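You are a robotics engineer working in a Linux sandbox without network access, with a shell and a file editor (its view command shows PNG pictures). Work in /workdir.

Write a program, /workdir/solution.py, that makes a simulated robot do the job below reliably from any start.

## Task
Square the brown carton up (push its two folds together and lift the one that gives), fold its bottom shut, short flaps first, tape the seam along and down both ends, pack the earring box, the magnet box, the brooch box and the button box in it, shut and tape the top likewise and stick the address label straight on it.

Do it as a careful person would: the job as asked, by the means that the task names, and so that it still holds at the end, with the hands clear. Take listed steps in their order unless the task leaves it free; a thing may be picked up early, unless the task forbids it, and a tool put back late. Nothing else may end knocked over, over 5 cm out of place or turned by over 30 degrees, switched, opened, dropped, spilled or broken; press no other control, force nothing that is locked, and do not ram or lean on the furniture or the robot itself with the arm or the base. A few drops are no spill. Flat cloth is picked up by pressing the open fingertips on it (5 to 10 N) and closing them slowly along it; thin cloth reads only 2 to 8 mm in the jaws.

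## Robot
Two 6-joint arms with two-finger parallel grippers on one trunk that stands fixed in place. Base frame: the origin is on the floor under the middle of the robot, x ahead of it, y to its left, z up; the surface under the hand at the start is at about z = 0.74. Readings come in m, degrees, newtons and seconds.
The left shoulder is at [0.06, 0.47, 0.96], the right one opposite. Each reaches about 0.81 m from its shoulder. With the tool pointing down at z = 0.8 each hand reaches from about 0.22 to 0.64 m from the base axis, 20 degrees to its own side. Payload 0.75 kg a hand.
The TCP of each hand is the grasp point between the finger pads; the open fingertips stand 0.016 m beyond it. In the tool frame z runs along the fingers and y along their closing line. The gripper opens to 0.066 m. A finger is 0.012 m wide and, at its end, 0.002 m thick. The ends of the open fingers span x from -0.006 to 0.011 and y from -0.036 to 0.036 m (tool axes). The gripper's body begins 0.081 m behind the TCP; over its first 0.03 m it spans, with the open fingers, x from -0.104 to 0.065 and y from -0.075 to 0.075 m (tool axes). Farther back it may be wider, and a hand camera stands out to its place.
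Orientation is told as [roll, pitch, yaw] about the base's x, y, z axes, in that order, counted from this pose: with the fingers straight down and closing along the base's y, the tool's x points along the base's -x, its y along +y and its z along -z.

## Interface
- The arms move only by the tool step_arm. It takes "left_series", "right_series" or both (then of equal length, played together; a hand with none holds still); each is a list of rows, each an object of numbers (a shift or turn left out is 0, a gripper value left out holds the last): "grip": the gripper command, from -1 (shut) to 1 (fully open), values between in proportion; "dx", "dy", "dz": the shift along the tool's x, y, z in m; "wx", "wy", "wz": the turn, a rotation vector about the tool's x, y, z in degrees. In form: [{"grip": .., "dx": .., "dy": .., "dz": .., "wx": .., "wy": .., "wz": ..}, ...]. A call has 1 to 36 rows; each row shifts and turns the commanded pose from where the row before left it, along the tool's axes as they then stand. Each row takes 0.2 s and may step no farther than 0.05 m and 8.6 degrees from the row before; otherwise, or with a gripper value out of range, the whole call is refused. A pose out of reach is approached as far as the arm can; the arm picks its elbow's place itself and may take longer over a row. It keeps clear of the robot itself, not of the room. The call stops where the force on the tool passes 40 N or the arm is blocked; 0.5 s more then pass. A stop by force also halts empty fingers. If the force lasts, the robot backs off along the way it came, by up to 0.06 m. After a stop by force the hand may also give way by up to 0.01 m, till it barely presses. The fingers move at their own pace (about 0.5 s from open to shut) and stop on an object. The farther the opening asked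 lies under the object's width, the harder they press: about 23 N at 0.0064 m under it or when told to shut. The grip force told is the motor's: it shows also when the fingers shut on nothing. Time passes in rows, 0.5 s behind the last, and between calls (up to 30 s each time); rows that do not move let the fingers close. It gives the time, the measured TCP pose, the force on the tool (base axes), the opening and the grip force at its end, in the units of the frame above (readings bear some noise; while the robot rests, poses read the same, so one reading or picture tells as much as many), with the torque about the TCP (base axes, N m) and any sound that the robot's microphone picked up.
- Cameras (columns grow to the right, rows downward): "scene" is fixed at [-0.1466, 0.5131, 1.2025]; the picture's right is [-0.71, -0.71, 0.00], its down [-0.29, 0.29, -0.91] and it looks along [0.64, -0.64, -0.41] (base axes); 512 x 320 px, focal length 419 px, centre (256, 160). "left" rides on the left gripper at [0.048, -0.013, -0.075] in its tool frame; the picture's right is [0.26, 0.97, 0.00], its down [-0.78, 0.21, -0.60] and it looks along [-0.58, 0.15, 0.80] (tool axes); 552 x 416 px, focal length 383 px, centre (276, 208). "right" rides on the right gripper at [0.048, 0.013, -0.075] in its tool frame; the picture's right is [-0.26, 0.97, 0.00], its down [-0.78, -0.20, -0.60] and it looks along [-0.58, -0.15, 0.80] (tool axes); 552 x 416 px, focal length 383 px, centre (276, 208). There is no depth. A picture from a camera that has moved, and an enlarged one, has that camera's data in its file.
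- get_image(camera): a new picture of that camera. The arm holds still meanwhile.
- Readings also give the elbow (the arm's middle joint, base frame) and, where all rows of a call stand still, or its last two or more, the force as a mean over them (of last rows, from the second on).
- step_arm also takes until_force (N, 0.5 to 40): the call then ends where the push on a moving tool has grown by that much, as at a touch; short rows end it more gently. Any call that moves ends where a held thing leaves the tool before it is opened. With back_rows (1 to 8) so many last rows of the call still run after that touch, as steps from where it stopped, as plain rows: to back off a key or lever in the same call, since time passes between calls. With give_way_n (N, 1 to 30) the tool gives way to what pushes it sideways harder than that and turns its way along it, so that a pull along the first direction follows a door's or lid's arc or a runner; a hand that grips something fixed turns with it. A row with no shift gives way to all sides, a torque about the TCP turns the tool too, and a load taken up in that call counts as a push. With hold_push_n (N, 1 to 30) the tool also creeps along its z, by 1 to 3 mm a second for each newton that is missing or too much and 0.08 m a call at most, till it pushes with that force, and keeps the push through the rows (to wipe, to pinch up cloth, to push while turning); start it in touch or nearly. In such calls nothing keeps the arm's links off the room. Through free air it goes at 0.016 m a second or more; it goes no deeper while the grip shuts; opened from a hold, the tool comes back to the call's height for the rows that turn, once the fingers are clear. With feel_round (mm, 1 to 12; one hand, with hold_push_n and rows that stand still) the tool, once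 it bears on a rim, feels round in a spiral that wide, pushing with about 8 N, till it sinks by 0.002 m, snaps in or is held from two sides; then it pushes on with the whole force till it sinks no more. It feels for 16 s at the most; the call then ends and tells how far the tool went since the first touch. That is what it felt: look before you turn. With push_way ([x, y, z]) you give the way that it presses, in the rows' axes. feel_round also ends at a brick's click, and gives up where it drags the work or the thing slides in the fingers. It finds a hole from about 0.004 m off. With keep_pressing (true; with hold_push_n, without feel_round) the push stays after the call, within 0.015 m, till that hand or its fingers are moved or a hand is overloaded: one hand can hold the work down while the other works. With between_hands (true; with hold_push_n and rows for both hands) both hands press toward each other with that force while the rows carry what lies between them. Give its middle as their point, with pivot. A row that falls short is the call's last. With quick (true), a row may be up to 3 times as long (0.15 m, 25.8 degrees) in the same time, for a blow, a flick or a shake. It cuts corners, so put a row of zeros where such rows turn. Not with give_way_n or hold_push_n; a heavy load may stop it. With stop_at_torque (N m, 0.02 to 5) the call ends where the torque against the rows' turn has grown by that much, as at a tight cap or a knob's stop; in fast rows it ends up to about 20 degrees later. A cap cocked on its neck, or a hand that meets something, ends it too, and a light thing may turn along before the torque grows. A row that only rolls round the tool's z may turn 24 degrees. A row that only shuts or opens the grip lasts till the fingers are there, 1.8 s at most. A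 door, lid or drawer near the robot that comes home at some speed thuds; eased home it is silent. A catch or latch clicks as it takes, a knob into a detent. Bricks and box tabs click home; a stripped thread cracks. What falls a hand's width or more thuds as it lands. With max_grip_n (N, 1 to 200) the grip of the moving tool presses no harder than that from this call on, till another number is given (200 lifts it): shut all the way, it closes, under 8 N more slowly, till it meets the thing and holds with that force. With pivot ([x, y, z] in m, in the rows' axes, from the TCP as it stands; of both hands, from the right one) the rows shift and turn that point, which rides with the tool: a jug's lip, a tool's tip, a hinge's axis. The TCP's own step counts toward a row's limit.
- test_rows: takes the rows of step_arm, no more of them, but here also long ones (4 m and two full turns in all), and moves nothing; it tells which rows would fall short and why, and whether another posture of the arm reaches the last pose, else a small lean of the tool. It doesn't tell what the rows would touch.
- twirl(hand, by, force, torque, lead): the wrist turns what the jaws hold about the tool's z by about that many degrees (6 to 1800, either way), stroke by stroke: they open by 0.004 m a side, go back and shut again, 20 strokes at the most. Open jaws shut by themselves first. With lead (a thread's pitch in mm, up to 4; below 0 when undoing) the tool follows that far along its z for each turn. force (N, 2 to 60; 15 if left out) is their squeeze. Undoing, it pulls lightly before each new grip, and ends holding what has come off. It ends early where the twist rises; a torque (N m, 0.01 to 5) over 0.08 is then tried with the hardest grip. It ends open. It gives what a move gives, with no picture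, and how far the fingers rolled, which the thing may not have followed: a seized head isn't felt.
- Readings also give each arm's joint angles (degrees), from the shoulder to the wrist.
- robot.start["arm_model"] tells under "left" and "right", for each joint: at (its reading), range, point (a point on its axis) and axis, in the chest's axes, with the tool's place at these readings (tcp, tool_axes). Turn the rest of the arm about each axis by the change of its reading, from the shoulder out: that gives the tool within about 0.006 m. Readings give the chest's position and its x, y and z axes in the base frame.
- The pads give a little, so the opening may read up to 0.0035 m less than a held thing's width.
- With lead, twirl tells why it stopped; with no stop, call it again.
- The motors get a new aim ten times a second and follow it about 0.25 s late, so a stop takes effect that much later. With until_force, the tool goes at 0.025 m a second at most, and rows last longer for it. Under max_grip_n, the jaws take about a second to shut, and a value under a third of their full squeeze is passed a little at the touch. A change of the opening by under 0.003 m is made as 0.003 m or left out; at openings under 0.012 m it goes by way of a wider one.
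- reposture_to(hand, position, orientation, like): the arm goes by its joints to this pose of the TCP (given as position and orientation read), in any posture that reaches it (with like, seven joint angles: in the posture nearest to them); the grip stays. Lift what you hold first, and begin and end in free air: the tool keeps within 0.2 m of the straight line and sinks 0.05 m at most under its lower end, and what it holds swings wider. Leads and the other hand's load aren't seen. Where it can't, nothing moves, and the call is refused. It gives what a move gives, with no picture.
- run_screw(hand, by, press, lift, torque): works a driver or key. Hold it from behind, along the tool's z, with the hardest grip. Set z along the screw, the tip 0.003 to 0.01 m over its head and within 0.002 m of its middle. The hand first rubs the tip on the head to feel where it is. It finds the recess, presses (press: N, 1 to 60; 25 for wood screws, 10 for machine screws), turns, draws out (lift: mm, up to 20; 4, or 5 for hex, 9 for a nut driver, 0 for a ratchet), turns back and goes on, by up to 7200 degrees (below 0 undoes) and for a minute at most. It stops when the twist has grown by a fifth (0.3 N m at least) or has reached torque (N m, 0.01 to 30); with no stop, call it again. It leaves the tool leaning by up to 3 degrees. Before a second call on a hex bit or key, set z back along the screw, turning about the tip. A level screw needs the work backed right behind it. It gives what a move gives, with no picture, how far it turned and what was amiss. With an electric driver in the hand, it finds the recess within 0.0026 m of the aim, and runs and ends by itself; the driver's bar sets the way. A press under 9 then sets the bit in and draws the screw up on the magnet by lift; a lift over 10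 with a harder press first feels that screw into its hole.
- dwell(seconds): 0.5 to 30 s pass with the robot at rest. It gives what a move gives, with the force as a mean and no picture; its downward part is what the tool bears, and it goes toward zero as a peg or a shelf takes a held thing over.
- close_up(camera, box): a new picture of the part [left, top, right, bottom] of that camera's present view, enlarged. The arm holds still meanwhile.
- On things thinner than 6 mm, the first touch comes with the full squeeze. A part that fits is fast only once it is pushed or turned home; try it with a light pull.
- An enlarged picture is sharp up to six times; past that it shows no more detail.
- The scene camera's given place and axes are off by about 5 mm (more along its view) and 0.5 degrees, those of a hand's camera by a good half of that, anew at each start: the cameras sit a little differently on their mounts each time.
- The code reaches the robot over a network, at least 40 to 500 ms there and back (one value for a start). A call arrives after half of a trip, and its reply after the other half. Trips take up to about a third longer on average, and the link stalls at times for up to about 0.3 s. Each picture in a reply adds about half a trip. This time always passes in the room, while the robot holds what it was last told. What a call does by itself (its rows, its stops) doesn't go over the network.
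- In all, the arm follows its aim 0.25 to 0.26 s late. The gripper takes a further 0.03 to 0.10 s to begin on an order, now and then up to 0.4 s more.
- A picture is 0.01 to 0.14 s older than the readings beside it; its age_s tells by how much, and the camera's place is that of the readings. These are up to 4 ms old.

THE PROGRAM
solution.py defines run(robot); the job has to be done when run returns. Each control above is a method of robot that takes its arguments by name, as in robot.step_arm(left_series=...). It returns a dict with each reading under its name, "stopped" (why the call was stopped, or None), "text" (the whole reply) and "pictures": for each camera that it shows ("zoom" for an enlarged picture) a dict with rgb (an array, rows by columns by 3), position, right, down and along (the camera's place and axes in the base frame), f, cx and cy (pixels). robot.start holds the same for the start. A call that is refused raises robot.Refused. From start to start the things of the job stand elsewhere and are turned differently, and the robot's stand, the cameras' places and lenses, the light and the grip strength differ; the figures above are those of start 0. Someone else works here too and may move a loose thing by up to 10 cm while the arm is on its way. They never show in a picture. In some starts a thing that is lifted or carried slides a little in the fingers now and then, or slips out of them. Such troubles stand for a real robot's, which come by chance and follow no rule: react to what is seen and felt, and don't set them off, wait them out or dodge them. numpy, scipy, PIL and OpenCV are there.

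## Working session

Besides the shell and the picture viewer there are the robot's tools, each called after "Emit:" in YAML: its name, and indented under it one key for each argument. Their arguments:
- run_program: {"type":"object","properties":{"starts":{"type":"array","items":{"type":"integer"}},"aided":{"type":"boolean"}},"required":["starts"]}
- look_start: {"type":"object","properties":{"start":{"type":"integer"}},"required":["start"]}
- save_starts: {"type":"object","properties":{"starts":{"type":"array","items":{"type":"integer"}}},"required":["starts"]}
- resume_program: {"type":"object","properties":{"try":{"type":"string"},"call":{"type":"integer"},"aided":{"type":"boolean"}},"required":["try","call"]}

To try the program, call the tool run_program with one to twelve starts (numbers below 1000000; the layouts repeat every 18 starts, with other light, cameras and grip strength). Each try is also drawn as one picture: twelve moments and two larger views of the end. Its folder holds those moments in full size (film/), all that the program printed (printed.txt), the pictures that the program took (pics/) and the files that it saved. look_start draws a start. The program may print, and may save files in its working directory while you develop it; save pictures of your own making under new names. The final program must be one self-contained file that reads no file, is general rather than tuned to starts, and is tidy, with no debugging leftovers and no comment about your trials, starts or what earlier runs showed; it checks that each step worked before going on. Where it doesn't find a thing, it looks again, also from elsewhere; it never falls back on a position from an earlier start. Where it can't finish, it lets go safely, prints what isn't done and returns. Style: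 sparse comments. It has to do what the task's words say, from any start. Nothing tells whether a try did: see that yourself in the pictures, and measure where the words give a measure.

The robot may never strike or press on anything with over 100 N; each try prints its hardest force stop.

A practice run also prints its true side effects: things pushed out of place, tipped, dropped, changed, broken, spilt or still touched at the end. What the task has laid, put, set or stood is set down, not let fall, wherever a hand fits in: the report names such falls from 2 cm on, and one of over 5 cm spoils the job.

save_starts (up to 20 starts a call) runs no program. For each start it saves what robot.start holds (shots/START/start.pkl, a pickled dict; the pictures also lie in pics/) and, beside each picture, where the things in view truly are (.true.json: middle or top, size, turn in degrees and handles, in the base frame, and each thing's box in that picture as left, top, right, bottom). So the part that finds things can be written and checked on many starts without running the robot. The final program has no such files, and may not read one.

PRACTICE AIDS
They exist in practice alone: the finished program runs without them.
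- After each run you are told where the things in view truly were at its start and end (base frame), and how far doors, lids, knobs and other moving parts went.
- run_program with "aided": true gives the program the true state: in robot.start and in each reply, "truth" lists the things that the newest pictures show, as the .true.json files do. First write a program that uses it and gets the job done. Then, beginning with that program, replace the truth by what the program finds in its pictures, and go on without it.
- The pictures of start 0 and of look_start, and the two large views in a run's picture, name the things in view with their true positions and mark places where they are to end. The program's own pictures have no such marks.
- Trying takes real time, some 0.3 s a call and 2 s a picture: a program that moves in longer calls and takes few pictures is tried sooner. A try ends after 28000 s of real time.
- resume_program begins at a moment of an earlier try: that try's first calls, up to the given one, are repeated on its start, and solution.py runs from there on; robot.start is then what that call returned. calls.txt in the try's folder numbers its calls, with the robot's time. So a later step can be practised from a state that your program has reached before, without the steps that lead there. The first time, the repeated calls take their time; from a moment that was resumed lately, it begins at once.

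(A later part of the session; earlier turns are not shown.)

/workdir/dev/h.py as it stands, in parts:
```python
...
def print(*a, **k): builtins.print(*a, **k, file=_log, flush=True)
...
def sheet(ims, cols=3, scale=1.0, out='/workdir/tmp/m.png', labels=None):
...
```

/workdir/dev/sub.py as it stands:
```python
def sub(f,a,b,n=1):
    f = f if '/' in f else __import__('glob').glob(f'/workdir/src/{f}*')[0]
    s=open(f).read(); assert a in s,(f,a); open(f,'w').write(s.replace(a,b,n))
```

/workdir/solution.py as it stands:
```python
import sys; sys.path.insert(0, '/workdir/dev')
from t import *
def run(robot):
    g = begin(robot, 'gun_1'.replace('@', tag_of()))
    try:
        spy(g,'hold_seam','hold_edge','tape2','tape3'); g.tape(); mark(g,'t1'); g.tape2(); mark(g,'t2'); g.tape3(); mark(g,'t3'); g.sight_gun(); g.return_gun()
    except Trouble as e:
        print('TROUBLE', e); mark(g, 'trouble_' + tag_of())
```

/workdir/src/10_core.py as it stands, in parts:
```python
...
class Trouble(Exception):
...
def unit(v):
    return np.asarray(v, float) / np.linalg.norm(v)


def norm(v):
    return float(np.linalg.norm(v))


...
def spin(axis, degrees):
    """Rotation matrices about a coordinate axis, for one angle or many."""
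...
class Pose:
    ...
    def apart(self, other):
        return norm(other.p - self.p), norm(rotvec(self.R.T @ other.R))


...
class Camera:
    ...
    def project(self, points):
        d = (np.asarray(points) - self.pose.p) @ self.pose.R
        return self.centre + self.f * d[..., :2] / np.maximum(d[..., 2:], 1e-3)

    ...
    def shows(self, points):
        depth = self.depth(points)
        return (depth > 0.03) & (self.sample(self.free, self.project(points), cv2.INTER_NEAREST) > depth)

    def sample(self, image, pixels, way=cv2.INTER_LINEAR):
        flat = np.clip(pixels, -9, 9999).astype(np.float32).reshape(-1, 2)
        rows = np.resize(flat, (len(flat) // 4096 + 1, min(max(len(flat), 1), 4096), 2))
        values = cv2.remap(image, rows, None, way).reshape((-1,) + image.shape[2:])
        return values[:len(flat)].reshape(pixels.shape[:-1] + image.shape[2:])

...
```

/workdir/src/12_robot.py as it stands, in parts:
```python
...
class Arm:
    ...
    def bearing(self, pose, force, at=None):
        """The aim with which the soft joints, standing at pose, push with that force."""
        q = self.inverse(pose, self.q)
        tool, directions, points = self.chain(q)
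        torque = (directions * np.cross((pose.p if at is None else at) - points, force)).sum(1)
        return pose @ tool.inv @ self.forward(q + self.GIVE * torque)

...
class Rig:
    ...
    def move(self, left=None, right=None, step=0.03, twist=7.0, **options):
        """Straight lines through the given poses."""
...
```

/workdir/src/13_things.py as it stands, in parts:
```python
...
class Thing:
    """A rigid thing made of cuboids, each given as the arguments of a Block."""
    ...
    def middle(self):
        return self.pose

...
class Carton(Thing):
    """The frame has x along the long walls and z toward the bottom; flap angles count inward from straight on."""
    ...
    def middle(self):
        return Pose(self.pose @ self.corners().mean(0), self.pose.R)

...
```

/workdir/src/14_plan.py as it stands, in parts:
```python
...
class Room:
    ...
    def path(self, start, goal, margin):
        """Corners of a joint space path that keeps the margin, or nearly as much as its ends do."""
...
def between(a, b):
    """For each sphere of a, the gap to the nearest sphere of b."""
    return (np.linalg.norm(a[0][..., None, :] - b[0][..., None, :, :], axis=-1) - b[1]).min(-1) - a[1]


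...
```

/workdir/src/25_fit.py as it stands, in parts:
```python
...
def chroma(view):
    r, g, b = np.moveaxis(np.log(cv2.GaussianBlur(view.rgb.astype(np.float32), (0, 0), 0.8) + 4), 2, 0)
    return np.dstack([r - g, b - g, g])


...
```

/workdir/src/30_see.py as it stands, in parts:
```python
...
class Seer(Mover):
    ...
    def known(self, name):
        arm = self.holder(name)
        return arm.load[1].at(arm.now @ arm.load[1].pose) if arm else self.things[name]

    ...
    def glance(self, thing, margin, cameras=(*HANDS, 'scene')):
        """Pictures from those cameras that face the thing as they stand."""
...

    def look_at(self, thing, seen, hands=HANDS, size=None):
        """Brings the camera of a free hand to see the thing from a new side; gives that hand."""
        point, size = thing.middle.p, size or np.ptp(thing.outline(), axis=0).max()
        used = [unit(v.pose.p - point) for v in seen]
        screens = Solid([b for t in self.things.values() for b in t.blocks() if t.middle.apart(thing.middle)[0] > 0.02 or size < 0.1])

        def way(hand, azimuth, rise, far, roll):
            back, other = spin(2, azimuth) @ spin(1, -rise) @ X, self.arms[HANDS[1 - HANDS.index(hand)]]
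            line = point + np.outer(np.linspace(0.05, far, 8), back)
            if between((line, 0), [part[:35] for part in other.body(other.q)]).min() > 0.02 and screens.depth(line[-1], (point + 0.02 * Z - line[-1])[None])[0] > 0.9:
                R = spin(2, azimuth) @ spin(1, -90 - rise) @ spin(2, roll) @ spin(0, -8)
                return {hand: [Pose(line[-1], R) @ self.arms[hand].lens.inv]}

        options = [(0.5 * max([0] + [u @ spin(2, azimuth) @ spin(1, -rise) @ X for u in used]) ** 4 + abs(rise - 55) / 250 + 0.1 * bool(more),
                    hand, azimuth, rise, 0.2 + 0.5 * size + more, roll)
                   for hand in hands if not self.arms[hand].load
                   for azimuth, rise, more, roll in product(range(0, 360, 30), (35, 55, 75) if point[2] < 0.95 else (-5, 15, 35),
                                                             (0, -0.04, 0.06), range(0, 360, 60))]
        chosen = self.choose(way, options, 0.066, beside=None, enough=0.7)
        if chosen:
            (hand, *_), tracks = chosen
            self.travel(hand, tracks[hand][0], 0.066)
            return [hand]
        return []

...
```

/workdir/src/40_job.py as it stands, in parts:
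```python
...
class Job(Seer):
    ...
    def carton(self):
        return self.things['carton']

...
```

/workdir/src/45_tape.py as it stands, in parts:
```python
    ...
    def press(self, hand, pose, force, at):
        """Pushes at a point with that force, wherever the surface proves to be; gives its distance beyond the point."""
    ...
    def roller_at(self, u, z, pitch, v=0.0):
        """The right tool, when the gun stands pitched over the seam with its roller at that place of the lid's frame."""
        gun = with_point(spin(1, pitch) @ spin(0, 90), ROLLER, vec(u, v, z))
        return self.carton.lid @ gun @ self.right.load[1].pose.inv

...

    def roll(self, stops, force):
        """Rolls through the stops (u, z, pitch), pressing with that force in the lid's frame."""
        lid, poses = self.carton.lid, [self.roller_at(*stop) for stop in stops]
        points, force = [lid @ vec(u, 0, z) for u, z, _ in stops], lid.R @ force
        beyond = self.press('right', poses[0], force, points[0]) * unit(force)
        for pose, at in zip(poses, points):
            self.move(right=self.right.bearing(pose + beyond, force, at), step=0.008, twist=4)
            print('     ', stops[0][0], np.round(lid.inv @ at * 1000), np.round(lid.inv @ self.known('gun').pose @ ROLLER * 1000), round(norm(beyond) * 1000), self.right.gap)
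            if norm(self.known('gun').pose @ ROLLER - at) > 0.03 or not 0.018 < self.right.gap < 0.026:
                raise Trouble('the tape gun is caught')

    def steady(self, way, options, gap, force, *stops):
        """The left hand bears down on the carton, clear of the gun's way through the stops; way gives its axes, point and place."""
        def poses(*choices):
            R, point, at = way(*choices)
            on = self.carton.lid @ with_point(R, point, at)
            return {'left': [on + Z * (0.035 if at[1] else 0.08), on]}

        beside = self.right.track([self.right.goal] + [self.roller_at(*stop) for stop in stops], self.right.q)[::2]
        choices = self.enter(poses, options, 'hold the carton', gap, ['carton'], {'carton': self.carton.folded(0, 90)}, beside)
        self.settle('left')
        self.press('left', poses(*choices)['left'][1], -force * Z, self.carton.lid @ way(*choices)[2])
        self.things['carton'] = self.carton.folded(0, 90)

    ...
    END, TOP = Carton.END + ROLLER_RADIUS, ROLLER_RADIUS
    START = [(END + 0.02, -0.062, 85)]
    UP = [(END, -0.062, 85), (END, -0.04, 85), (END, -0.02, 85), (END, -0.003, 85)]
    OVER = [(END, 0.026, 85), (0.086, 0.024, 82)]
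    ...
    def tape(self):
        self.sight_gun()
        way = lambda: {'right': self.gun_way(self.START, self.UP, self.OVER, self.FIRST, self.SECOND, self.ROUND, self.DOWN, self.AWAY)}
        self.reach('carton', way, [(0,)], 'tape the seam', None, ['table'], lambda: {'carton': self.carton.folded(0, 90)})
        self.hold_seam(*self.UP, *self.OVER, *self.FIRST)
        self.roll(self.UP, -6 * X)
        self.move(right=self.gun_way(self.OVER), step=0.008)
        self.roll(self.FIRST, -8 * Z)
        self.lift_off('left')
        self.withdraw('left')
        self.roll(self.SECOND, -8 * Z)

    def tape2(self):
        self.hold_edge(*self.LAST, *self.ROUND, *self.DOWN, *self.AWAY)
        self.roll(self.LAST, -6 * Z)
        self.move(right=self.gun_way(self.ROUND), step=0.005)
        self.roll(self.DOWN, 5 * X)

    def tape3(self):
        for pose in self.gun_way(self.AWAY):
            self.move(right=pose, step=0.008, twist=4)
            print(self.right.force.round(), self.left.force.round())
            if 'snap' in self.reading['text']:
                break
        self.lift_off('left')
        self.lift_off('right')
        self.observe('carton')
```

View /workdir/tmp/m.png

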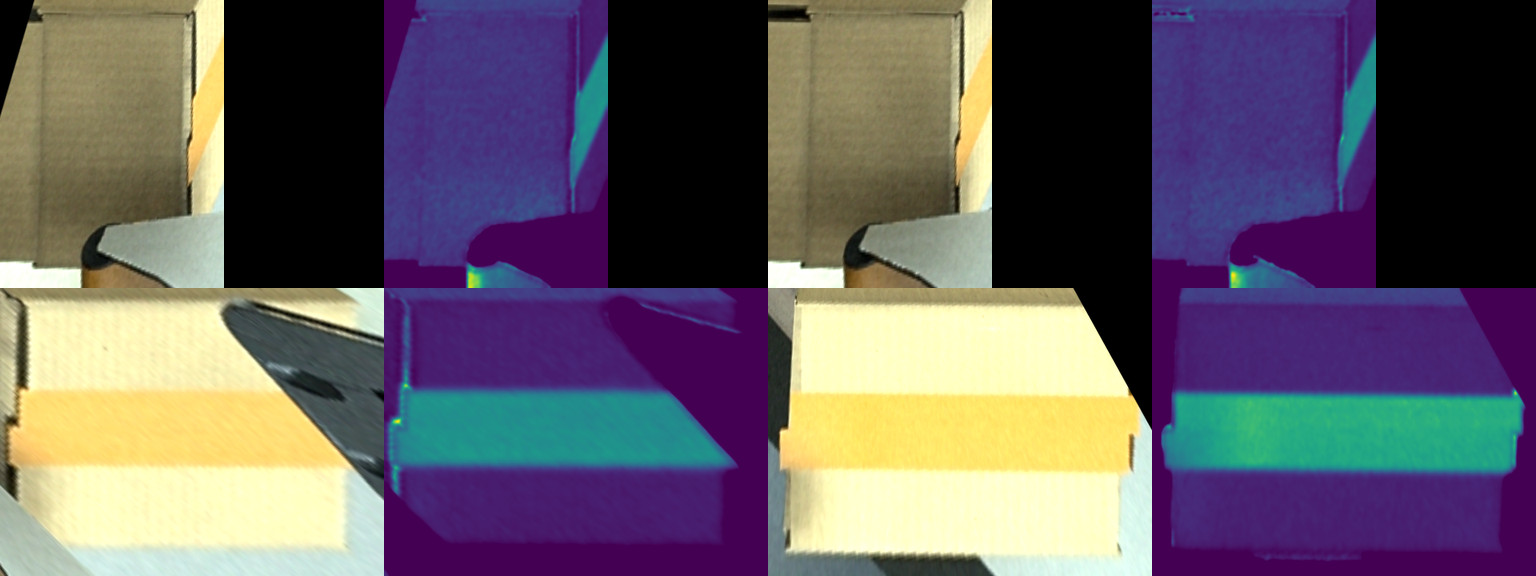

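```bash
cd /workdir; cat runs/049_start1/solution.py runs/050_start1/solution.py | cut -c1-220; cat runs/049_start1/log.txt runs/050_start1/log.txt | cut -c1-200; grep '^      ' runs/070_start1/log.txt | tail -7
```

```text
import sys; sys.path.insert(0, '/workdir/dev')
from x import *
def run(robot):
    g = begin(robot, 'tape1'); a = g.right
    B = Pose((0.411, -0.1025, 0.916), turn(Z * -43)); u, v = B.R[:, 0], B.R[:, 1]
    e, r = 0.1085, 0.013
    S = [(0.033+0.028*np.cos(t),0.009+0.028*np.sin(t),0.038) for t in np.radians(np.arange(0,360,60))]+[(0.132,-0.04,0.035),(0.098,-0.03,0.033),(-0.135,-0.017,0.02),(-0.1,-0.017,0.02)]
    a.held = np.array([[*(HOLD.inv @ vec(x, y, 0)), rr] for x, y, rr in S])
    def W(x, z, E, n=(0, 0), force=0):
        T = use(B @ vec(x, -0.008, z), E, -u)
        return a.bearing(T, -force * (B.R @ vec(n[0], 0, n[1])), B @ vec(x, 0, z)) + B.R @ vec(n[0], 0, n[1]) * -force * 0.0007, T
    def go(*args, step=0.008, rest=0, see=False, **k):
        aim, T = W(*args, **k); g.move(right=aim, step=step, twist=4, rest=rest)
        print(f'#{g.n}', np.round(args[:3], 3), args[4:], 'roller', np.round(B.inv @ (a.now @ HOLD.inv @ ROLLER) * 1000), 'dq', np.round(a.q - a.read_q - a.offset, 1), a.gap)
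        if see: g.look('scene'); print('      true', true_roller(g, B), B.inv @ vec(*g.truth['brown carton']['centre']))
    g.move(left=[g.left.goal + Z * 0.06, g.left.goal + vec(0.0, 0.2, 0.08)], step=0.02)
    for x in (0.0, -0.03, -0.06, -0.09): go(x, r, np.interp(x, (-0.1, 0.03), (42, 80)), (0, 1), 7)
    opts = []
    for p in ((0.0, 0.04), (0.02, 0.04), (0.02, 0.05)):
      for az in (-105, -110, -115):
        for lean in (60,):
            R = turn(Z * az) @ turn(Y * -lean) @ DOWN @ turn(Z * -90); S = Pose(B @ vec(*p, 0) - R @ vec(0.003, 0, 0.016), R)
            opts.append((0, {'left': [S + Z * 0.03, S]}, (S, p, az, lean)))
    S, p, az, lean = g.enter(opts, 'hold', gap=0.0, touch=['carton']); print(p, az, lean)
    g.move(left=g.left.bearing(S, -Z * 18), step=0.008, rest=1); show(g, 'left')
    mark(g, 'tape2'); g.look('left')
    go(-e, r, 40, (0, 1), 6); go(-e - r - 0.006, 0.012, 38, step=0.005); go(-e - r - 0.004, -0.008, 38, step=0.005, see=True)
    go(-e - r, -0.012, 38, (-1, 0), 7, rest=1, see=True)
    for z in (-0.03, -0.045, -0.06): go(-e - r, z, 38, (-1, 0), 7, see=z < -0.05)
    mark(g, 'tape3')
    for E in (46, 54, 62, 70): go(-e - r, -0.06, E, (-1, 0), 4, rest=1)
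    go(-e - 0.05, -0.05, 62, see=True); g.move(left=[g.left.goal + Z * 0.06, g.left.goal + vec(0, 0.2, 0.1)]); go(-e - 0.03, 0.04, 65, step=0.02); go(0.0, 0.07, 80, step=0.03); go(0.1, 0.07, 80, step=0.03); g.move(right=
    zoom_at(g, B @ vec(-0.06, 0, 0), 0.1); state(g); gun(g)
    G = Pose((0.496, -0.439, 0.772), turn(Z * 8)); T = G @ HOLD; T = T.about(T.p, Z * 3)
    q = a.inverse(T + Z * 0.08, vec(0, 0, 0, 160, 30, 0))
    g.travel('right', q, pace=0.022, allowed=lambda R: (R @ HOLD.R.T)[..., 2, 2] > -0.15)
    T0 = G @ Pose((-0.050, -0.017, -0.005), turn(Y * -44) @ turn(Z * 180) @ DOWN); T0 = T0.about(T0.p, Z * 3)
    g.move(right=[T + Z * 0.02, T0], step=0.006, rest=2); g.look('right'); gun(g)
    g.grip('right', 0.05, rest=2); a.weight = 0; a.held = np.zeros((0, 4)); g.move(right=T0 + Z * 0.08, step=0.015); g.look('right'); gun(g)
    mark(g, 'taped')
    for h, at, frm in (('right', B @ vec(0.09, 0, -0.02), B @ vec(0.25, -0.05, 0.1)), ('left', B @ vec(-0.09, 0, -0.02), B @ vec(-0.22, 0.05, 0.13))):
        g.enter([(0, {h: [eye(g, h, at, frm, roll)]}, None) for roll in range(0, 360, 30)], 'look'); g.look(h)
import sys; sys.path.insert(0, '/workdir/dev')
from x import *
def run(robot):
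    g = begin(robot, 'tape3'); a = g.right
    B = Pose((0.411, -0.1025, 0.916), turn(Z * -43)); u, v = B.R[:, 0], B.R[:, 1]
    e, r = 0.1085, 0.013
    def W(x, z, E, n=(0, 0), force=0):
        T = use(B @ vec(x, -0.008, z), E, -u)
        return a.bearing(T, -force * (B.R @ vec(n[0], 0, n[1])), B @ vec(x, 0, z)) + B.R @ vec(n[0], 0, n[1]) * -force * 0.0007, T
    def go(*args, step=0.008, rest=0, see=False, **k):
        aim, T = W(*args, **k); g.move(right=aim, step=step, twist=4, rest=rest)
        print(f'#{g.n}', np.round(args[:3], 3), args[4:], 'roller', np.round(B.inv @ (a.now @ HOLD.inv @ ROLLER) * 1000), 'dq', np.round(a.q - a.read_q - a.offset, 1), a.gap)
        if see: g.look('scene'); print('      true', true_roller(g, B), B.inv @ vec(*g.truth['brown carton']['centre']))
    for x, z, E in ((0, -0.062, 46), (0.004, -0.066, 54), (0.006, -0.074, 58), (0.006, -0.082, 58), (0.006, -0.09, 58), (0.01, -0.09, 66)): go(-e - r - x, z, E, (-1, 0), 6, rest=1)
    zoom_at(g, B @ vec(-0.11, 0, -0.04), 0.06)
    go(-e - 0.04, -0.06, 60); go(-e - 0.04, -0.02, 60); zoom_at(g, B @ vec(-0.11, 0, -0.04), 0.06)
    g.move(left=[g.left.now + Z * 0.04, g.left.now + vec(0, 0.2, 0.1)])
    go(-e - 0.04, 0.02, 65); go(-e - 0.04, 0.05, 65); go(-e - 0.04, 0.08, 70); zoom_at(g, B @ vec(-0.11, 0, -0.02), 0.08); go(0.0, 0.07, 80, step=0.03); go(0.1, 0.07, 80, step=0.03); g.move(right=a.goal + vec(-0.1, -0.25
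    zoom_at(g, B @ vec(-0.11, 0, -0.04), 0.06); state(g); gun(g)
    G = Pose((0.496, -0.439, 0.772), turn(Z * 8)); T = G @ HOLD; T = T.about(T.p, Z * 3)
    q = a.inverse(T + Z * 0.08, vec(0, 0, 0, 160, 30, 0))
    g.travel('right', q, pace=0.022, allowed=lambda R: (R @ HOLD.R.T)[..., 2, 2] > -0.15)
    T0 = G @ Pose((-0.050, -0.017, -0.005), turn(Y * -44) @ turn(Z * 180) @ DOWN); T0 = T0.about(T0.p, Z * 3)
    g.move(right=[T + Z * 0.02, T0], step=0.006, rest=2); g.look('right'); gun(g)
    g.grip('right', 0.05, rest=2); a.weight = 0; a.held = np.zeros((0, 4)); g.move(right=T0 + Z * 0.08, step=0.015); g.look('right'); gun(g)
    g.enter([(0, {'right': [eye(g, 'right', B @ vec(0.1, 0, -0.02), B @ vec(0.25, -0.05, 0.1), roll)]}, None) for roll in range(0, 360, 30)], 'look'); g.look('right')
    mark(g, 'taped')
   TEXT 225 ['heard: rip']
#225 [ 0.     0.013 71.231] (7,) roller [ 3. -7. 12.] dq [0.  1.  0.8 0.8 0.1 0.6] 0.0218
   TEXT 226 ['heard: rip']
#226 [-0.03   0.013 62.462] (7,) roller [-26.  -7.  12.] dq [ 0.1  0.6  1.4  0.9 -0.4  1.8] 0.0218
   TEXT 227 ['heard: rip']
#227 [-0.06   0.013 53.692] (7,) roller [-56.  -7.  11.] dq [0.2 0.9 0.6 1.1 0.1 2. ] 0.0218
   TEXT 228 ['heard: rip']
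#228 [-0.09   0.013 44.923] (7,) roller [-88.  -8.  11.] dq [0.  1.1 0.  1.4 0.  1.6] 0.0218
   TEXT 230 ['heard: rip']
(0.02, 0.05) -105 60
#231 l [ 0.465 -0.068  0.926] err [ 3.2 -8.2 46.8] [-4.7 -1.2  0.3] F [ 7. -1. 23.] gap 0.0 q [-38  58  40 -65  66  -6]
MARK tape2 call 231 049_start1
#233 [-0.108  0.013 40.   ] (6,) roller [-114.   -9.    3.] dq [-0.2  0.5  0.2  0.3  0.1  0.7] 0.0218
#234 [-0.128  0.012 38.   ] () roller [-129.   -9.   14.] dq [-0.1  0.3  0.4 -0.2 -0.2 -0. ] 0.0218
#235 [-0.126 -0.008 38.   ] () roller [-127.   -9.  -13.] dq [-0.2 -0.5 -0.  -0.1  0.   0. ] 0.0218
      true (array([-130.,   -4.,  -15.]), 37, -4, -1, True) [-0.0023 -0.0767 -0.052 ]
   TEXT 237 ['heard: rip']
#237 [-0.122 -0.012 38.   ] (7,) roller [-111.  -10.  -16.] dq [-0.9 -0.4 -0.4 -0.6  0.5 -0.8] 0.0218
      true (array([-119.,   -3.,  -24.]), 38, -3, 1, True) [-0.0023 -0.0767 -0.052 ]
#239 [-0.122 -0.03  38.   ] (7,) roller [-110.   -9.  -31.] dq [-0.7 -0.  -0.3 -0.5  0.5 -1.4] 0.0218
#240 [-0.122 -0.045 38.   ] (7,) roller [-110.  -10.  -42.] dq [-0.7  0.4 -0.  -0.5  0.2 -0.9] 0.0218
#241 [-0.122 -0.06  38.   ] (7,) roller [-110.  -10.  -55.] dq [-0.7  0.9 -0.3 -0.6  0.3 -1.1] 0.0218
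      true (array([-120.,   -4.,  -63.]), 40, -4, -1, True) [-0.0023 -0.0767 -0.052 ]
MARK tape3 call 242 049_start1
#243 [-0.122 -0.06  46.   ] (4,) roller [-109.   -9.  -62.] dq [-0.3 -0.6 -0.2  0.3  0.1 -0.4] 0.0218
#244 [-0.122 -0.06  54.   ] (4,) roller [-116.   -8.  -62.] dq [-0.9 -0.6  0.2  0.2  0.1 -0.7] 0.0218
#245 [-0.122 -0.06  62.   ] (4,) roller [-124.   -7.  -57.] dq [-1.4  0.1  0.4 -0.2  0.3 -1. ] 0.0218
#246 [-0.122 -0.06  70.   ] (4,) roller [-130.   -5.  -51.] dq [-1.7  0.4  0.9 -0.5  0.3 -1.5] 0.0218
#247 [-0.158 -0.05  62.   ] () roller [-160.   -8.  -46.] dq [-0.   0.4  0.2 -0.3 -0.1  0.3] 0.0218
      true (array([-170.,   -4.,  -50.]), 64, -4, -1, True) [-0.0023 -0.0767 -0.052 ]
   TEXT 249 ['heard: snap']
#250 [-0.138  0.04  65.   ] () roller [-137.   -7.   32.] dq [ 0.  -0.9 -0.2  0.2  0.3  0.2] 0.0218
#251 [ 0.    0.07 80.  ] () roller [-1. -6. 67.] dq [-0.4 -1.   0.9  0.5 -0.4 -0.2] 0.0218
#252 [ 0.1   0.07 80.  ] () roller [99. -7. 76.] dq [-0.   0.1  1.  -0.2 -0.5  0.1] 0.0218
   #254 carton [0.475, -0.044, 0.864] yaw -10.0 tilt 90 bb=90 fb=90 lb=96 bt=1 lt=1 bw=93 lw=87 rw=87 
    [0.401, -0.434, 1.135] -54.0 88 [[0.38, -0.412, 1.226]] pred [ 0.399  -0.442   1.1368] [ 0.3744 -0.4192  1.2263] roller [ 0.3815 -0.4261  0.9897] []
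    [0.502, -0.432, 0.772] 11.0 2 [[0.414, -0.468, 0.776]] pred [ 0.5003 -0.4346  0.7709] [ 0.4123 -0.4693  0.7841] roller [ 0.6464 -0.4562  0.7515] []
    [0.502, -0.435, 0.769] 12.0 0 [[0.414, -0.472, 0.769]] pred [ 0.4975 -0.4338  0.8429] [ 0.4095 -0.4677  0.8582] roller [ 0.6429 -0.4567  0.8201] []
MARK taped call 261 049_start1
#243 [-0.122 -0.062 46.   ] (6,) roller [-109.  -10.  -65.] dq [-0.6 -0.5 -0.1 -0.3  0.3 -0.9] 0.0218
#244 [-0.126 -0.066 54.   ] (6,) roller [-116.   -8.  -64.] dq [-1.3 -0.4  0.3  0.3  0.1 -1. ] 0.0218
#245 [-0.128 -0.074 58.   ] (6,) roller [-123.   -5.  -67.] dq [-1.6  0.4  0.4  0.2  0.5 -0.8] 0.0222
#246 [-0.128 -0.082 58.   ] (6,) roller [-126.   -4.  -71.] dq [-1.5  0.7  0.8 -0.2  0.7 -0.3] 0.0222
#247 [-0.128 -0.09  58.   ] (6,) roller [-129.   -2.  -76.] dq [-1.8  1.   0.7  0.1  0.9 -0.5] 0.0222
#248 [-0.132 -0.09  66.   ] (6,) roller [-143.   -2.  -75.] dq [-2.6  1.2  0.9 -0.1  1.  -1.6] 0.0222
#250 [-0.148 -0.06  60.   ] () roller [-148.   -9.  -57.] dq [-0.1  0.5 -0.2  0.  -0.2  0.1] 0.0222
#251 [-0.148 -0.02  60.   ] () roller [-150.   -8.  -18.] dq [-0.2  0.3 -0.1  0.1  0.  -0.3] 0.0222
   TEXT 253 ['heard: snap']
#254 [-0.148  0.02  65.   ] () roller [-149.   -9.   13.] dq [-0.2 -0.7 -0.3  0.2  0.1  0. ] 0.0222
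#255 [-0.148  0.05  65.   ] () roller [-149.   -9.   53.] dq [-0.1  0.4 -0.1 -0.   0.   0. ] 0.0222
#256 [-0.148  0.08  70.   ] () roller [-149.   -8.   83.] dq [-0.2  0.7 -0.6  0.3  0.4 -0.3] 0.0222
#258 [ 0.    0.07 80.  ] () roller [-1. -6. 67.] dq [-0.1 -0.9  0.8  0.2 -0.3 -0.2] 0.0222
#259 [ 0.1   0.07 80.  ] () roller [100.  -8.  74.] dq [ 0.1  0.2  0.4 -0.  -0.2  0.1] 0.0222
   #261 carton [0.39, -0.107, 0.864] yaw -55.0 tilt 90 bb=90 fb=90 lb=97 bt=1 lt=1 bw=92 lw=88 
    [0.401, -0.434, 1.136] -57.0 88 [[0.381, -0.411, 1.226]] pred [ 0.3995 -0.4416  1.1359] [ 0.3751 -0.4184  1.2253] roller [ 0.382  -0.4261  0.9887] []
    [0.502, -0.433, 0.774] 11.0 3 [[0.414, -0.469, 0.778]] pred [ 0.501  -0.4353  0.7731] [ 0.4129 -0.4701  0.7856] roller [ 0.6473 -0.4568  0.755 ] []
    [0.502, -0.436, 0.769] 13.0 0 [[0.415, -0.473, 0.769]] pred [ 0.4962 -0.4342  0.8437] [ 0.4085 -0.4689  0.8588] roller [ 0.6418 -0.4559  0.8208] []
MARK taped call 270 050_start1
      -0.09 [-90.  -0.  12.] [-90.   0.  12.] 0 0.0218
      -0.09 [-104.   -0.   12.] [-103.   -2.   11.] 0 0.0218
      -0.121 [-121.   -0.  -12.] [-120.   -2.  -13.] 0 0.0218
      -0.121 [-121.   -0.  -30.] [-119.   -2.  -32.] 0 0.0218
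      -0.121 [-121.   -0.  -45.] [-119.   -1.  -45.] 0 0.0218
      -0.121 [-121.   -0.  -60.] [-119.   -3.  -60.] 0 0.0218
      -0.121 [-121.   -0.  -76.] [-119.   -3.  -77.] 0 0.0218
```

```bash
cd /workdir; PYTHONPATH=dev python3 - <<'E'
from sub import sub
s=open('src/45_tape.py').read()
a=s.index('    def roll('); b=s.index('    def steady(')
s=s[:a]+'''    def roll(self, stops, force, give=0.0):
        """Rolls through the stops (u, z, pitch) with a force in the lid's frame, under which the gun gives in the fingers."""
        lid, poses = self.carton.lid, [self.roller_at(*stop) for stop in stops]
        points, force = [lid @ vec(u, 0, z) for u, z, _ in stops], lid.R @ force
        beyond = give * unit(force)
        beyond *= 1
        beyond = beyond + np.clip(self.press('right', poses[0] + beyond, force, points[0]), -0.003, 0.006) * unit(force)
        for pose, at in zip(poses, points):
            self.move(right=self.right.bearing(pose + beyond, force, at), step=0.008, twist=4)
            print('     ', stops[0][0], np.round(lid.inv @ at * 1000), np.round(lid.inv @ self.known('gun').pose @ ROLLER * 1000), round(norm(beyond) * 1000), self.right.gap)
            if norm(self.known('gun').pose @ ROLLER - at) > 0.03 or not 0.018 < self.right.gap < 0.026:
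                raise Trouble('the tape gun is caught')

'''.replace("        beyond *= 1\n","")+s[b:]
s=s.replace("START = [(END + 0.02, -0.062, 85)]","START = [(END + 0.02, -0.042, 85)]").replace("UP = [(END, -0.062, 85), (END, -0.04, 85), (END, -0.02, 85), (END, -0.003, 85)]","UP = [(END, -0.042, 85), (END, -0.022, 85), (END, -0.003, 85)]")
s=s.replace("self.roll(self.UP, -6 * X)","self.roll(self.UP, -6 * X, 0.007)").replace("self.roll(self.DOWN, 5 * X)","self.roll(self.DOWN, 6 * X, 0.008)")
s=s.replace("            print(self.right.force.round(), self.left.force.round())\n","")
s+='''
    def tape_on(self, face, steps):
        """Whether tape, which is redder than the board, lies across the middle line of a face at all these steps along it."""
        grid = face @ np.array([[(step, v, 0) for v in (-0.01, 0.01, -0.055, 0.055)] for step in steps])
        patch = Thing(face @ Pose((np.mean(steps), 0, 0.005)), [((-np.ptp(steps) / 2, -0.06, 0), (np.ptp(steps) / 2, 0.06, 0))])
        found, views, cameras = np.zeros(len(steps), bool), [], (*HANDS, 'scene')
        for attempt in range(4):
            views += [v for v in self.glance(patch, 0.03, cameras) if unit(v.pose.p - patch.pose.p) @ face.R[:, 2] > 0.25]
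            for view in views:
                pixels, tones = view.project(grid), chroma(view)
                red, shown = view.sample(tones[..., 0] - tones[..., 1], pixels), view.shows(grid)
                shown &= view.sample(view.tints['brown'], pixels) > 0.3
                board = np.where(shown[:, 2:], red[:, 2:], -9).max(1)
                found |= shown[:, :2].all(1) & (board > -9) & (red[:, :2].min(1) - board > 0.17)
                print('      tape', view.name, np.round(red[:, :2].min(1) - board, 2), shown.sum(1))
            if found.all():
                return True
            cameras = self.look_at(patch, views, facing=face.R[:, 2])
        return False

    def is_taped(self):
        lid = self.carton.lid
        return all(self.tape_on(*face) for face in [(lid @ Pose(end * Carton.END * X, spin(1, 90 * end)), end * vec(0.015, 0.027, 0.04)) for end in (1, -1)]
                   + [(lid, np.linspace(-0.09, 0.09, 9))])
'''
open('src/45_tape.py','w').write(s)
sub('30',"hands=HANDS, size=None):","size=None, facing=None):")
sub('30',"for hand in hands if not self.arms[hand].load","for hand in HANDS if not self.arms[hand].load")
sub('30',"            if between((line, 0)","            if facing is not None and back @ facing < 0.4:\n                return None\n            if between((line, 0)")
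sub('30',"if t.middle.apart(thing.middle)[0] > 0.02 or size < 0.1]","if t.middle.apart(thing.middle)[0] > 0.02 or size < 0.1]")
E
dev/go "t1" "spy(g,'hold_seam','hold_edge','tape2','tape3'); g.tape2(); mark(g,'t2'); g.tape3(); mark(g,'t3'); g.sight_gun(); g.return_gun(); print(g.is_taped()); mark(g,'seal_1')"; dev/dry 1 60 | grep -v '^  '
```

```text
#277 hold the carton: [-0.02, -45, 72, -1] {l: (21, 15)} 1s
#303 hold the gun up: [0.13, 0.09, 80] {r: (49, 67)} 0s
#304 put the tape gun back: [0, 0, 15] {r: (13, 42)} 0s
#305 r n=35 end [ -13   10  138  -73  -25 -136] margin 35 at [ -13   10  138  -73  -25 -136] jump 3 q5min 0 <<<
#309 r n=27 end [ 0 34 68 59 96 77] margin 28 at [ 0 34 68 59 96 77] jump 7 q5min 2 <<<
False
dry ok
```

Emit:
resume_program:
  try: "070_start1"
  call: 277
  aided: true

```text
start 1: the program ran to its end; ended at 760 s after 71 calls; force stops 0; side effects: none; picture: runs/071_start1/film.png
truly, at the start (base frame, m): brown carton middle [0.426, -0.021, 0.742], turned -97.0 degrees; earring box middle [0.309, 0.33, 0.753], turned -161.0 degrees; brown carton inside top [0.384, -0.016, 0.818], turned -97.0 degrees; magnet box middle [0.36, 0.175, 0.755], turned -72.0 degrees; brooch box middle [0.467, 0.209, 0.752], turned 169.0 degrees; button box middle [0.445, 0.319, 0.754], turned 4.0 degrees; address label middle [0.567, 0.21, 0.815], turned -76.0 degrees; brown carton front bottom flap middle [0.34, -0.011, 0.742], turned to 0.0 degrees (shut 90.0, open 0.0); brown carton left bottom flap middle [0.348, 0.018, 0.748], turned to 0.0 degrees (shut 90.0, open 0.0); brown carton back bottom flap middle [0.323, -0.16, 0.751], turned to 0.0 degrees (shut 90.0, open 0.0); brown carton left wall middle [0.43, 0.009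, 0.748], turned to 2.0 degrees (shut 90.0, open 0.0); brown carton back wall middle [0.409, -0.17, 0.751], turned to 178.0 degrees (shut 90.0, open 0.0); brown carton left top flap middle [0.511, -0.001, 0.748], turned to 0.0 degrees (shut 90.0, open 0.0); brown carton front top flap middle [0.512, -0.031, 0.742], turned to 0.0 degrees (shut 90.0, open 0.0); brown carton back top flap middle [0.495, -0.18, 0.751], turned to 0.0 degrees (shut 90.0, open 0.0); carton leaflet middle [0.684, -0.096, 0.873], turned -101.0 degrees
truly, at the end (base frame, m): brown carton middle [0.35, -0.189, 0.864], turned -41.0 degrees; earring box middle [0.309, 0.33, 0.753], turned -161.0 degrees; brown carton inside top [0.4, -0.132, 0.906], turned -41.0 degrees; magnet box middle [0.271, 0.249, 0.755], turned -88.0 degrees; brooch box middle [0.361, 0.252, 0.752], turned -90.0 degrees; button box middle [0.445, 0.319, 0.754], turned 4.0 degrees; address label middle [0.568, 0.21, 0.815], turned -76.0 degrees; brown carton left bottom flap middle [0.35, -0.089, 0.908], turned to 90.0 degrees (shut 90.0, open 0.0); brown carton right bottom flap middle [0.455, -0.178, 0.908], turned to 90.0 degrees (shut 90.0, open 0.0); brown carton back bottom flap middle [0.431, -0.107, 0.912], turned to 90.3 degrees (shut 90.0, open 0.0); brown carton front bottom flap middle [0.375, -0.161, 0.912], turned to 90.3 degrees (shut 90.0, open 0.0); brown carton left wall middle [0.323, -0.063, 0.864], turned to 87.4 degrees (shut 90.0, open 0.0); brown carton right wall middle [0.483, -0.204, 0.864], turned to 87.4 degrees (shut 90.0, open 0.0); brown carton back wall middle [0.456, -0.078, 0.864], turned to 92.6 degrees (shut 90.0, open 0.0); brown carton left top flap middle [0.323, -0.064, 0.782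], turned to 1.3 degrees (shut 90.0, open 0.0); brown carton back top flap middle [0.456, -0.078, 0.778], turned to -0.5 degrees (shut 90.0, open 0.0)
truly, parts that move: brown carton front bottom flap turns from 90 (shut) to 0 (open) degrees: 0 at the start, 0 to 90.3 on the way, 90.3 at the end; brown carton left bottom flap turns from 90 (shut) to 0 (open) degrees: 0 at the start, 0 to 90.4 on the way, 90 at the end; brown carton back bottom flap turns from 90 (shut) to 0 (open) degrees: 0 at the start, 0 to 90.4 on the way, 90.3 at the end; brown carton left wall turns from 90 (shut) to 0 (open) degrees: 2 at the start, 2 to 87.5 on the way, 87.4 at the end; brown carton back wall turns from 90 (shut) to 0 (open) degrees: 178 at the start, 92.5 to 178 on the way, 92.6 at the end; brown carton left top flap turns from 90 (shut) to 0 (open) degrees: 0 at the start, 0 to 1.3 on the way, 1.3 at the end; brown carton front top flap turns from 90 (shut) to 0 (open) degrees: 0 at the start, 0 to 1.5 on the way, 1.5 at the end; brown carton back top flap turns from 90 (shut) to 0 (open) degrees: 0 at the start, -1.2 to 0.9 on the way, -0.5 at the end
```

```bash
cd /workdir; cat $(dev/L)/log.txt | cut -c1-200; dev/sv -c 4 -s 0.7 -12
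```

```text
#277 hold the carton: [-0.02, -45, 72, -1] {l: (21, 15)} 1s
   hold_edge -> None #281 [399,-135,866] yaw -42 roll 0 [87,90,85,90,90,2,0,0,1] F [-6,9,24] [1,-6,1] gap 0.0218 gun true-model [-3,-1,-1] roller [-91,-2,12]
   TEXT 282 ['heard: rip']
      -0.09 [-90.  -0.  12.] [-90.  -0.  12.] 0 0.0218
   TEXT 284 ['heard: rip']
      -0.09 [-104.   -0.   12.] [-102.   -2.   11.] 0 0.0218
      -0.121 [-121.   -0.  -12.] [-113.   -3.  -13.] 8 0.0226
   TEXT 288 ['heard: rip']
      -0.121 [-121.   -0.  -30.] [-111.   -2.  -30.] 8 0.0226
      -0.121 [-121.   -0.  -45.] [-110.   -2.  -45.] 8 0.0226
      -0.121 [-121.   -0.  -60.] [-110.   -2.  -61.] 8 0.0226
      -0.121 [-121.   -0.  -76.] [-110.   -2.  -76.] 8 0.0226
   tape2 -> None #292 [399,-136,866] yaw -43 roll 0 [88,90,85,90,90,2,0,-1,1] F [-3,5,24] [-4,4,1] gap 0.0226 gun true-model [-3,-1,-6] roller [-110,-2,-76]
MARK t2 call 292 071_start1
   TEXT 300 ['heard: snap']
   obs #303-308 carton [400,-136,866] yaw -42 roll 0 [87,89,85,65,90,1,0,1,1] d33 a0.86/289 s1.6 err [0,0,0] -0.2 [0,-1,0,-25,0,0,0,1,0] 2s
   tape3 -> None #309 [400,-135,866] yaw -42 roll 0 [87,90,85,90,90,1,0,0,1] F [11,-6,-1] [1,5,-6] gap 0.0226 gun true-model [-5,1,-5] roller [-170,-85,-6]
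MARK t3 call 309 071_start1
#309 hold the gun up: [0.13, 0.09, 80] {r: (48, 51)} 0s
   obs #311-317 gun [513,-235,1150] yaw -40 d7 a0.58/121 s1.5 err [2,-2,0] 2s
#317 put the tape gun back: [0, 0, 15] {r: (15, 41)} 0s
   obs #325-327 gun [491,-444,772] yaw 25 d7 a0.82/53 s1.8 err [3,-2,0] 0.4 0s
      tape right [0.25 0.25 0.24] [4 4 4]
      tape scene [0.81 0.91 0.92] [4 2 2]
      tape scene [0.81 0.91 0.92] [4 2 2]
      tape left [0.33 0.34 0.31] [4 4 4]
      tape left [ 0.59 -0.02 -0.02 -0.02  9.    9.    9.    9.    9.  ] [4 4 4 4 0 0 0 0 0]
      tape right [-0.24 -0.01 -0.   -0.   -0.01 -0.02 -0.01 -0.    0.02] [2 3 3 3 3 4 4 4 4]
      tape scene [ 0.55 -0.01 -0.02 -0.02 -0.01 -0.01 -0.01 -0.01  0.08] [4 4 4 4 4 4 4 4 4]
      tape left [ 0.59 -0.02 -0.02 -0.02  9.    9.    9.    9.    9.  ] [4 4 4 4 0 0 0 0 0]
      tape right [-0.24 -0.01 -0.   -0.   -0.01 -0.02 -0.01 -0.    0.02] [2 3 3 3 3 4 4 4 4]
      tape scene [ 0.55 -0.01 -0.02 -0.02 -0.01 -0.01 -0.01 -0.01  0.08] [4 4 4 4 4 4 4 4 4]
      tape right [ 0.57 -0.03 -0.01 -0.02 -0.02 -0.01 -0.01 -0.02 -0.  ] [4 4 4 4 4 4 4 4 4]
      tape left [ 0.59 -0.02 -0.02 -0.02  9.    9.    9.    9.    9.  ] [4 4 4 4 0 0 0 0 0]
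      tape right [-0.24 -0.01 -0.   -0.   -0.01 -0.02 -0.01 -0.    0.02] [2 3 3 3 3 4 4 4 4]
      tape scene [ 0.55 -0.01 -0.02 -0.02 -0.01 -0.01 -0.01 -0.01  0.08] [4 4 4 4 4 4 4 4 4]
      tape right [ 0.57 -0.03 -0.01 -0.02 -0.02 -0.01 -0.01 -0.02 -0.  ] [4 4 4 4 4 4 4 4 4]
      tape left [ 0.58 -0.01 -0.03 -0.05 -0.02 -0.02 -0.02 -0.01  0.  ] [4 4 4 4 4 4 4 4 4]
      tape left [ 0.59 -0.02 -0.02 -0.02  9.    9.    9.    9.    9.  ] [4 4 4 4 0 0 0 0 0]
      tape right [-0.24 -0.01 -0.   -0.   -0.01 -0.02 -0.01 -0.    0.02] [2 3 3 3 3 4 4 4 4]
      tape scene [ 0.55 -0.01 -0.02 -0.02 -0.01 -0.01 -0.01 -0.01  0.08] [4 4 4 4 4 4 4 4 4]
      tape right [ 0.57 -0.03 -0.01 -0.02 -0.02 -0.01 -0.01 -0.02 -0.  ] [4 4 4 4 4 4 4 4 4]
      tape left [ 0.58 -0.01 -0.03 -0.05 -0.02 -0.02 -0.02 -0.01  0.  ] [4 4 4 4 4 4 4 4 4]
      tape left [ 0.64  0.   -0.01 -0.01 -0.01 -0.01 -0.01 -0.    0.01] [3 4 4 4 4 4 4 4 4]
False
MARK seal_1 call 348 071_start1
[281, 292, 303, 304, 307, 308, 309, 311, 312, 313, 315, 317, 325, 326, 327, 328, 329, 333, 334, 335, 337, 338, 339, 340, 342, 345, 347]
```

View /workdir/tmp/m.png

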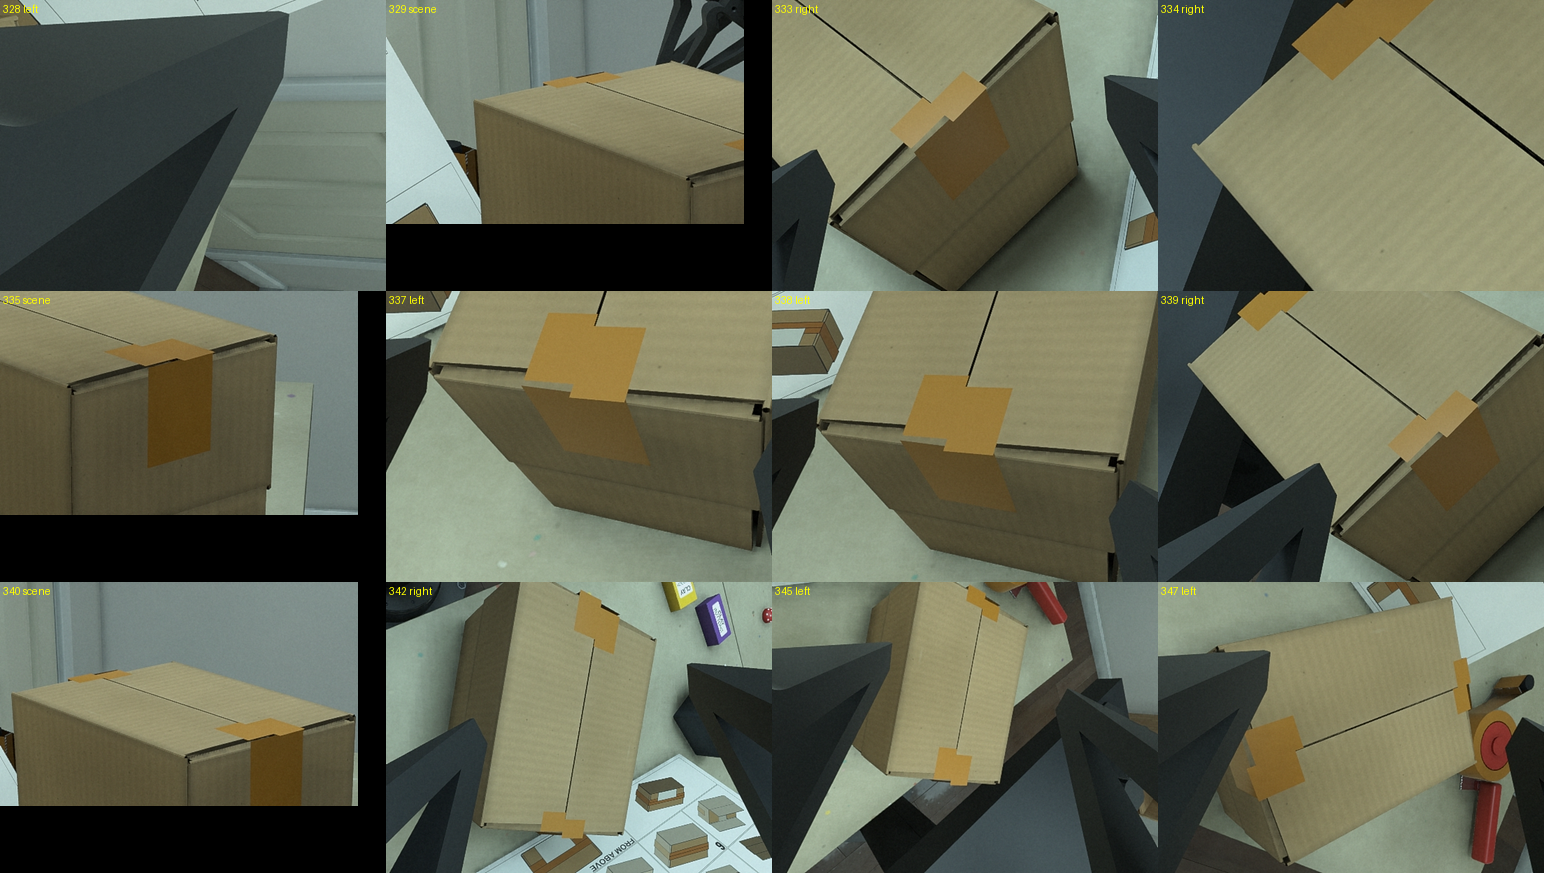

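```bash
cd /workdir; python3 - <<'E'
import sys; sys.path.insert(0,'dev')
from h import *
A=views('070_start1');B=views('071_start1')
sheet([A[281],A[292],A[300],B[281],B[292],B[304]],3,1.0)
E
diff <(head -278 runs/070_start1/calls.txt) <(head -278 runs/071_start1/calls.txt) | head -10; ls runs/071_start1/film
```

```text
250,277c250,277
< 250 555.5 s step_arm
< 251 556.7 s step_arm
< 252 561.2 s step_arm
< 253 565.2 s step_arm
< 254 565.5 s close_up
< 255 567.6 s step_arm
< 256 568.8 s step_arm
< 257 570.0 s step_arm
< 258 571.0 s step_arm
00_509s.png
01_538s.png
02_538s.png
03_567s.png
04_599s.png
05_631s.png
06_631s.png
07_666s.png
08_703s.png
09_745s.png
10_745s.png
11_760s.png
```

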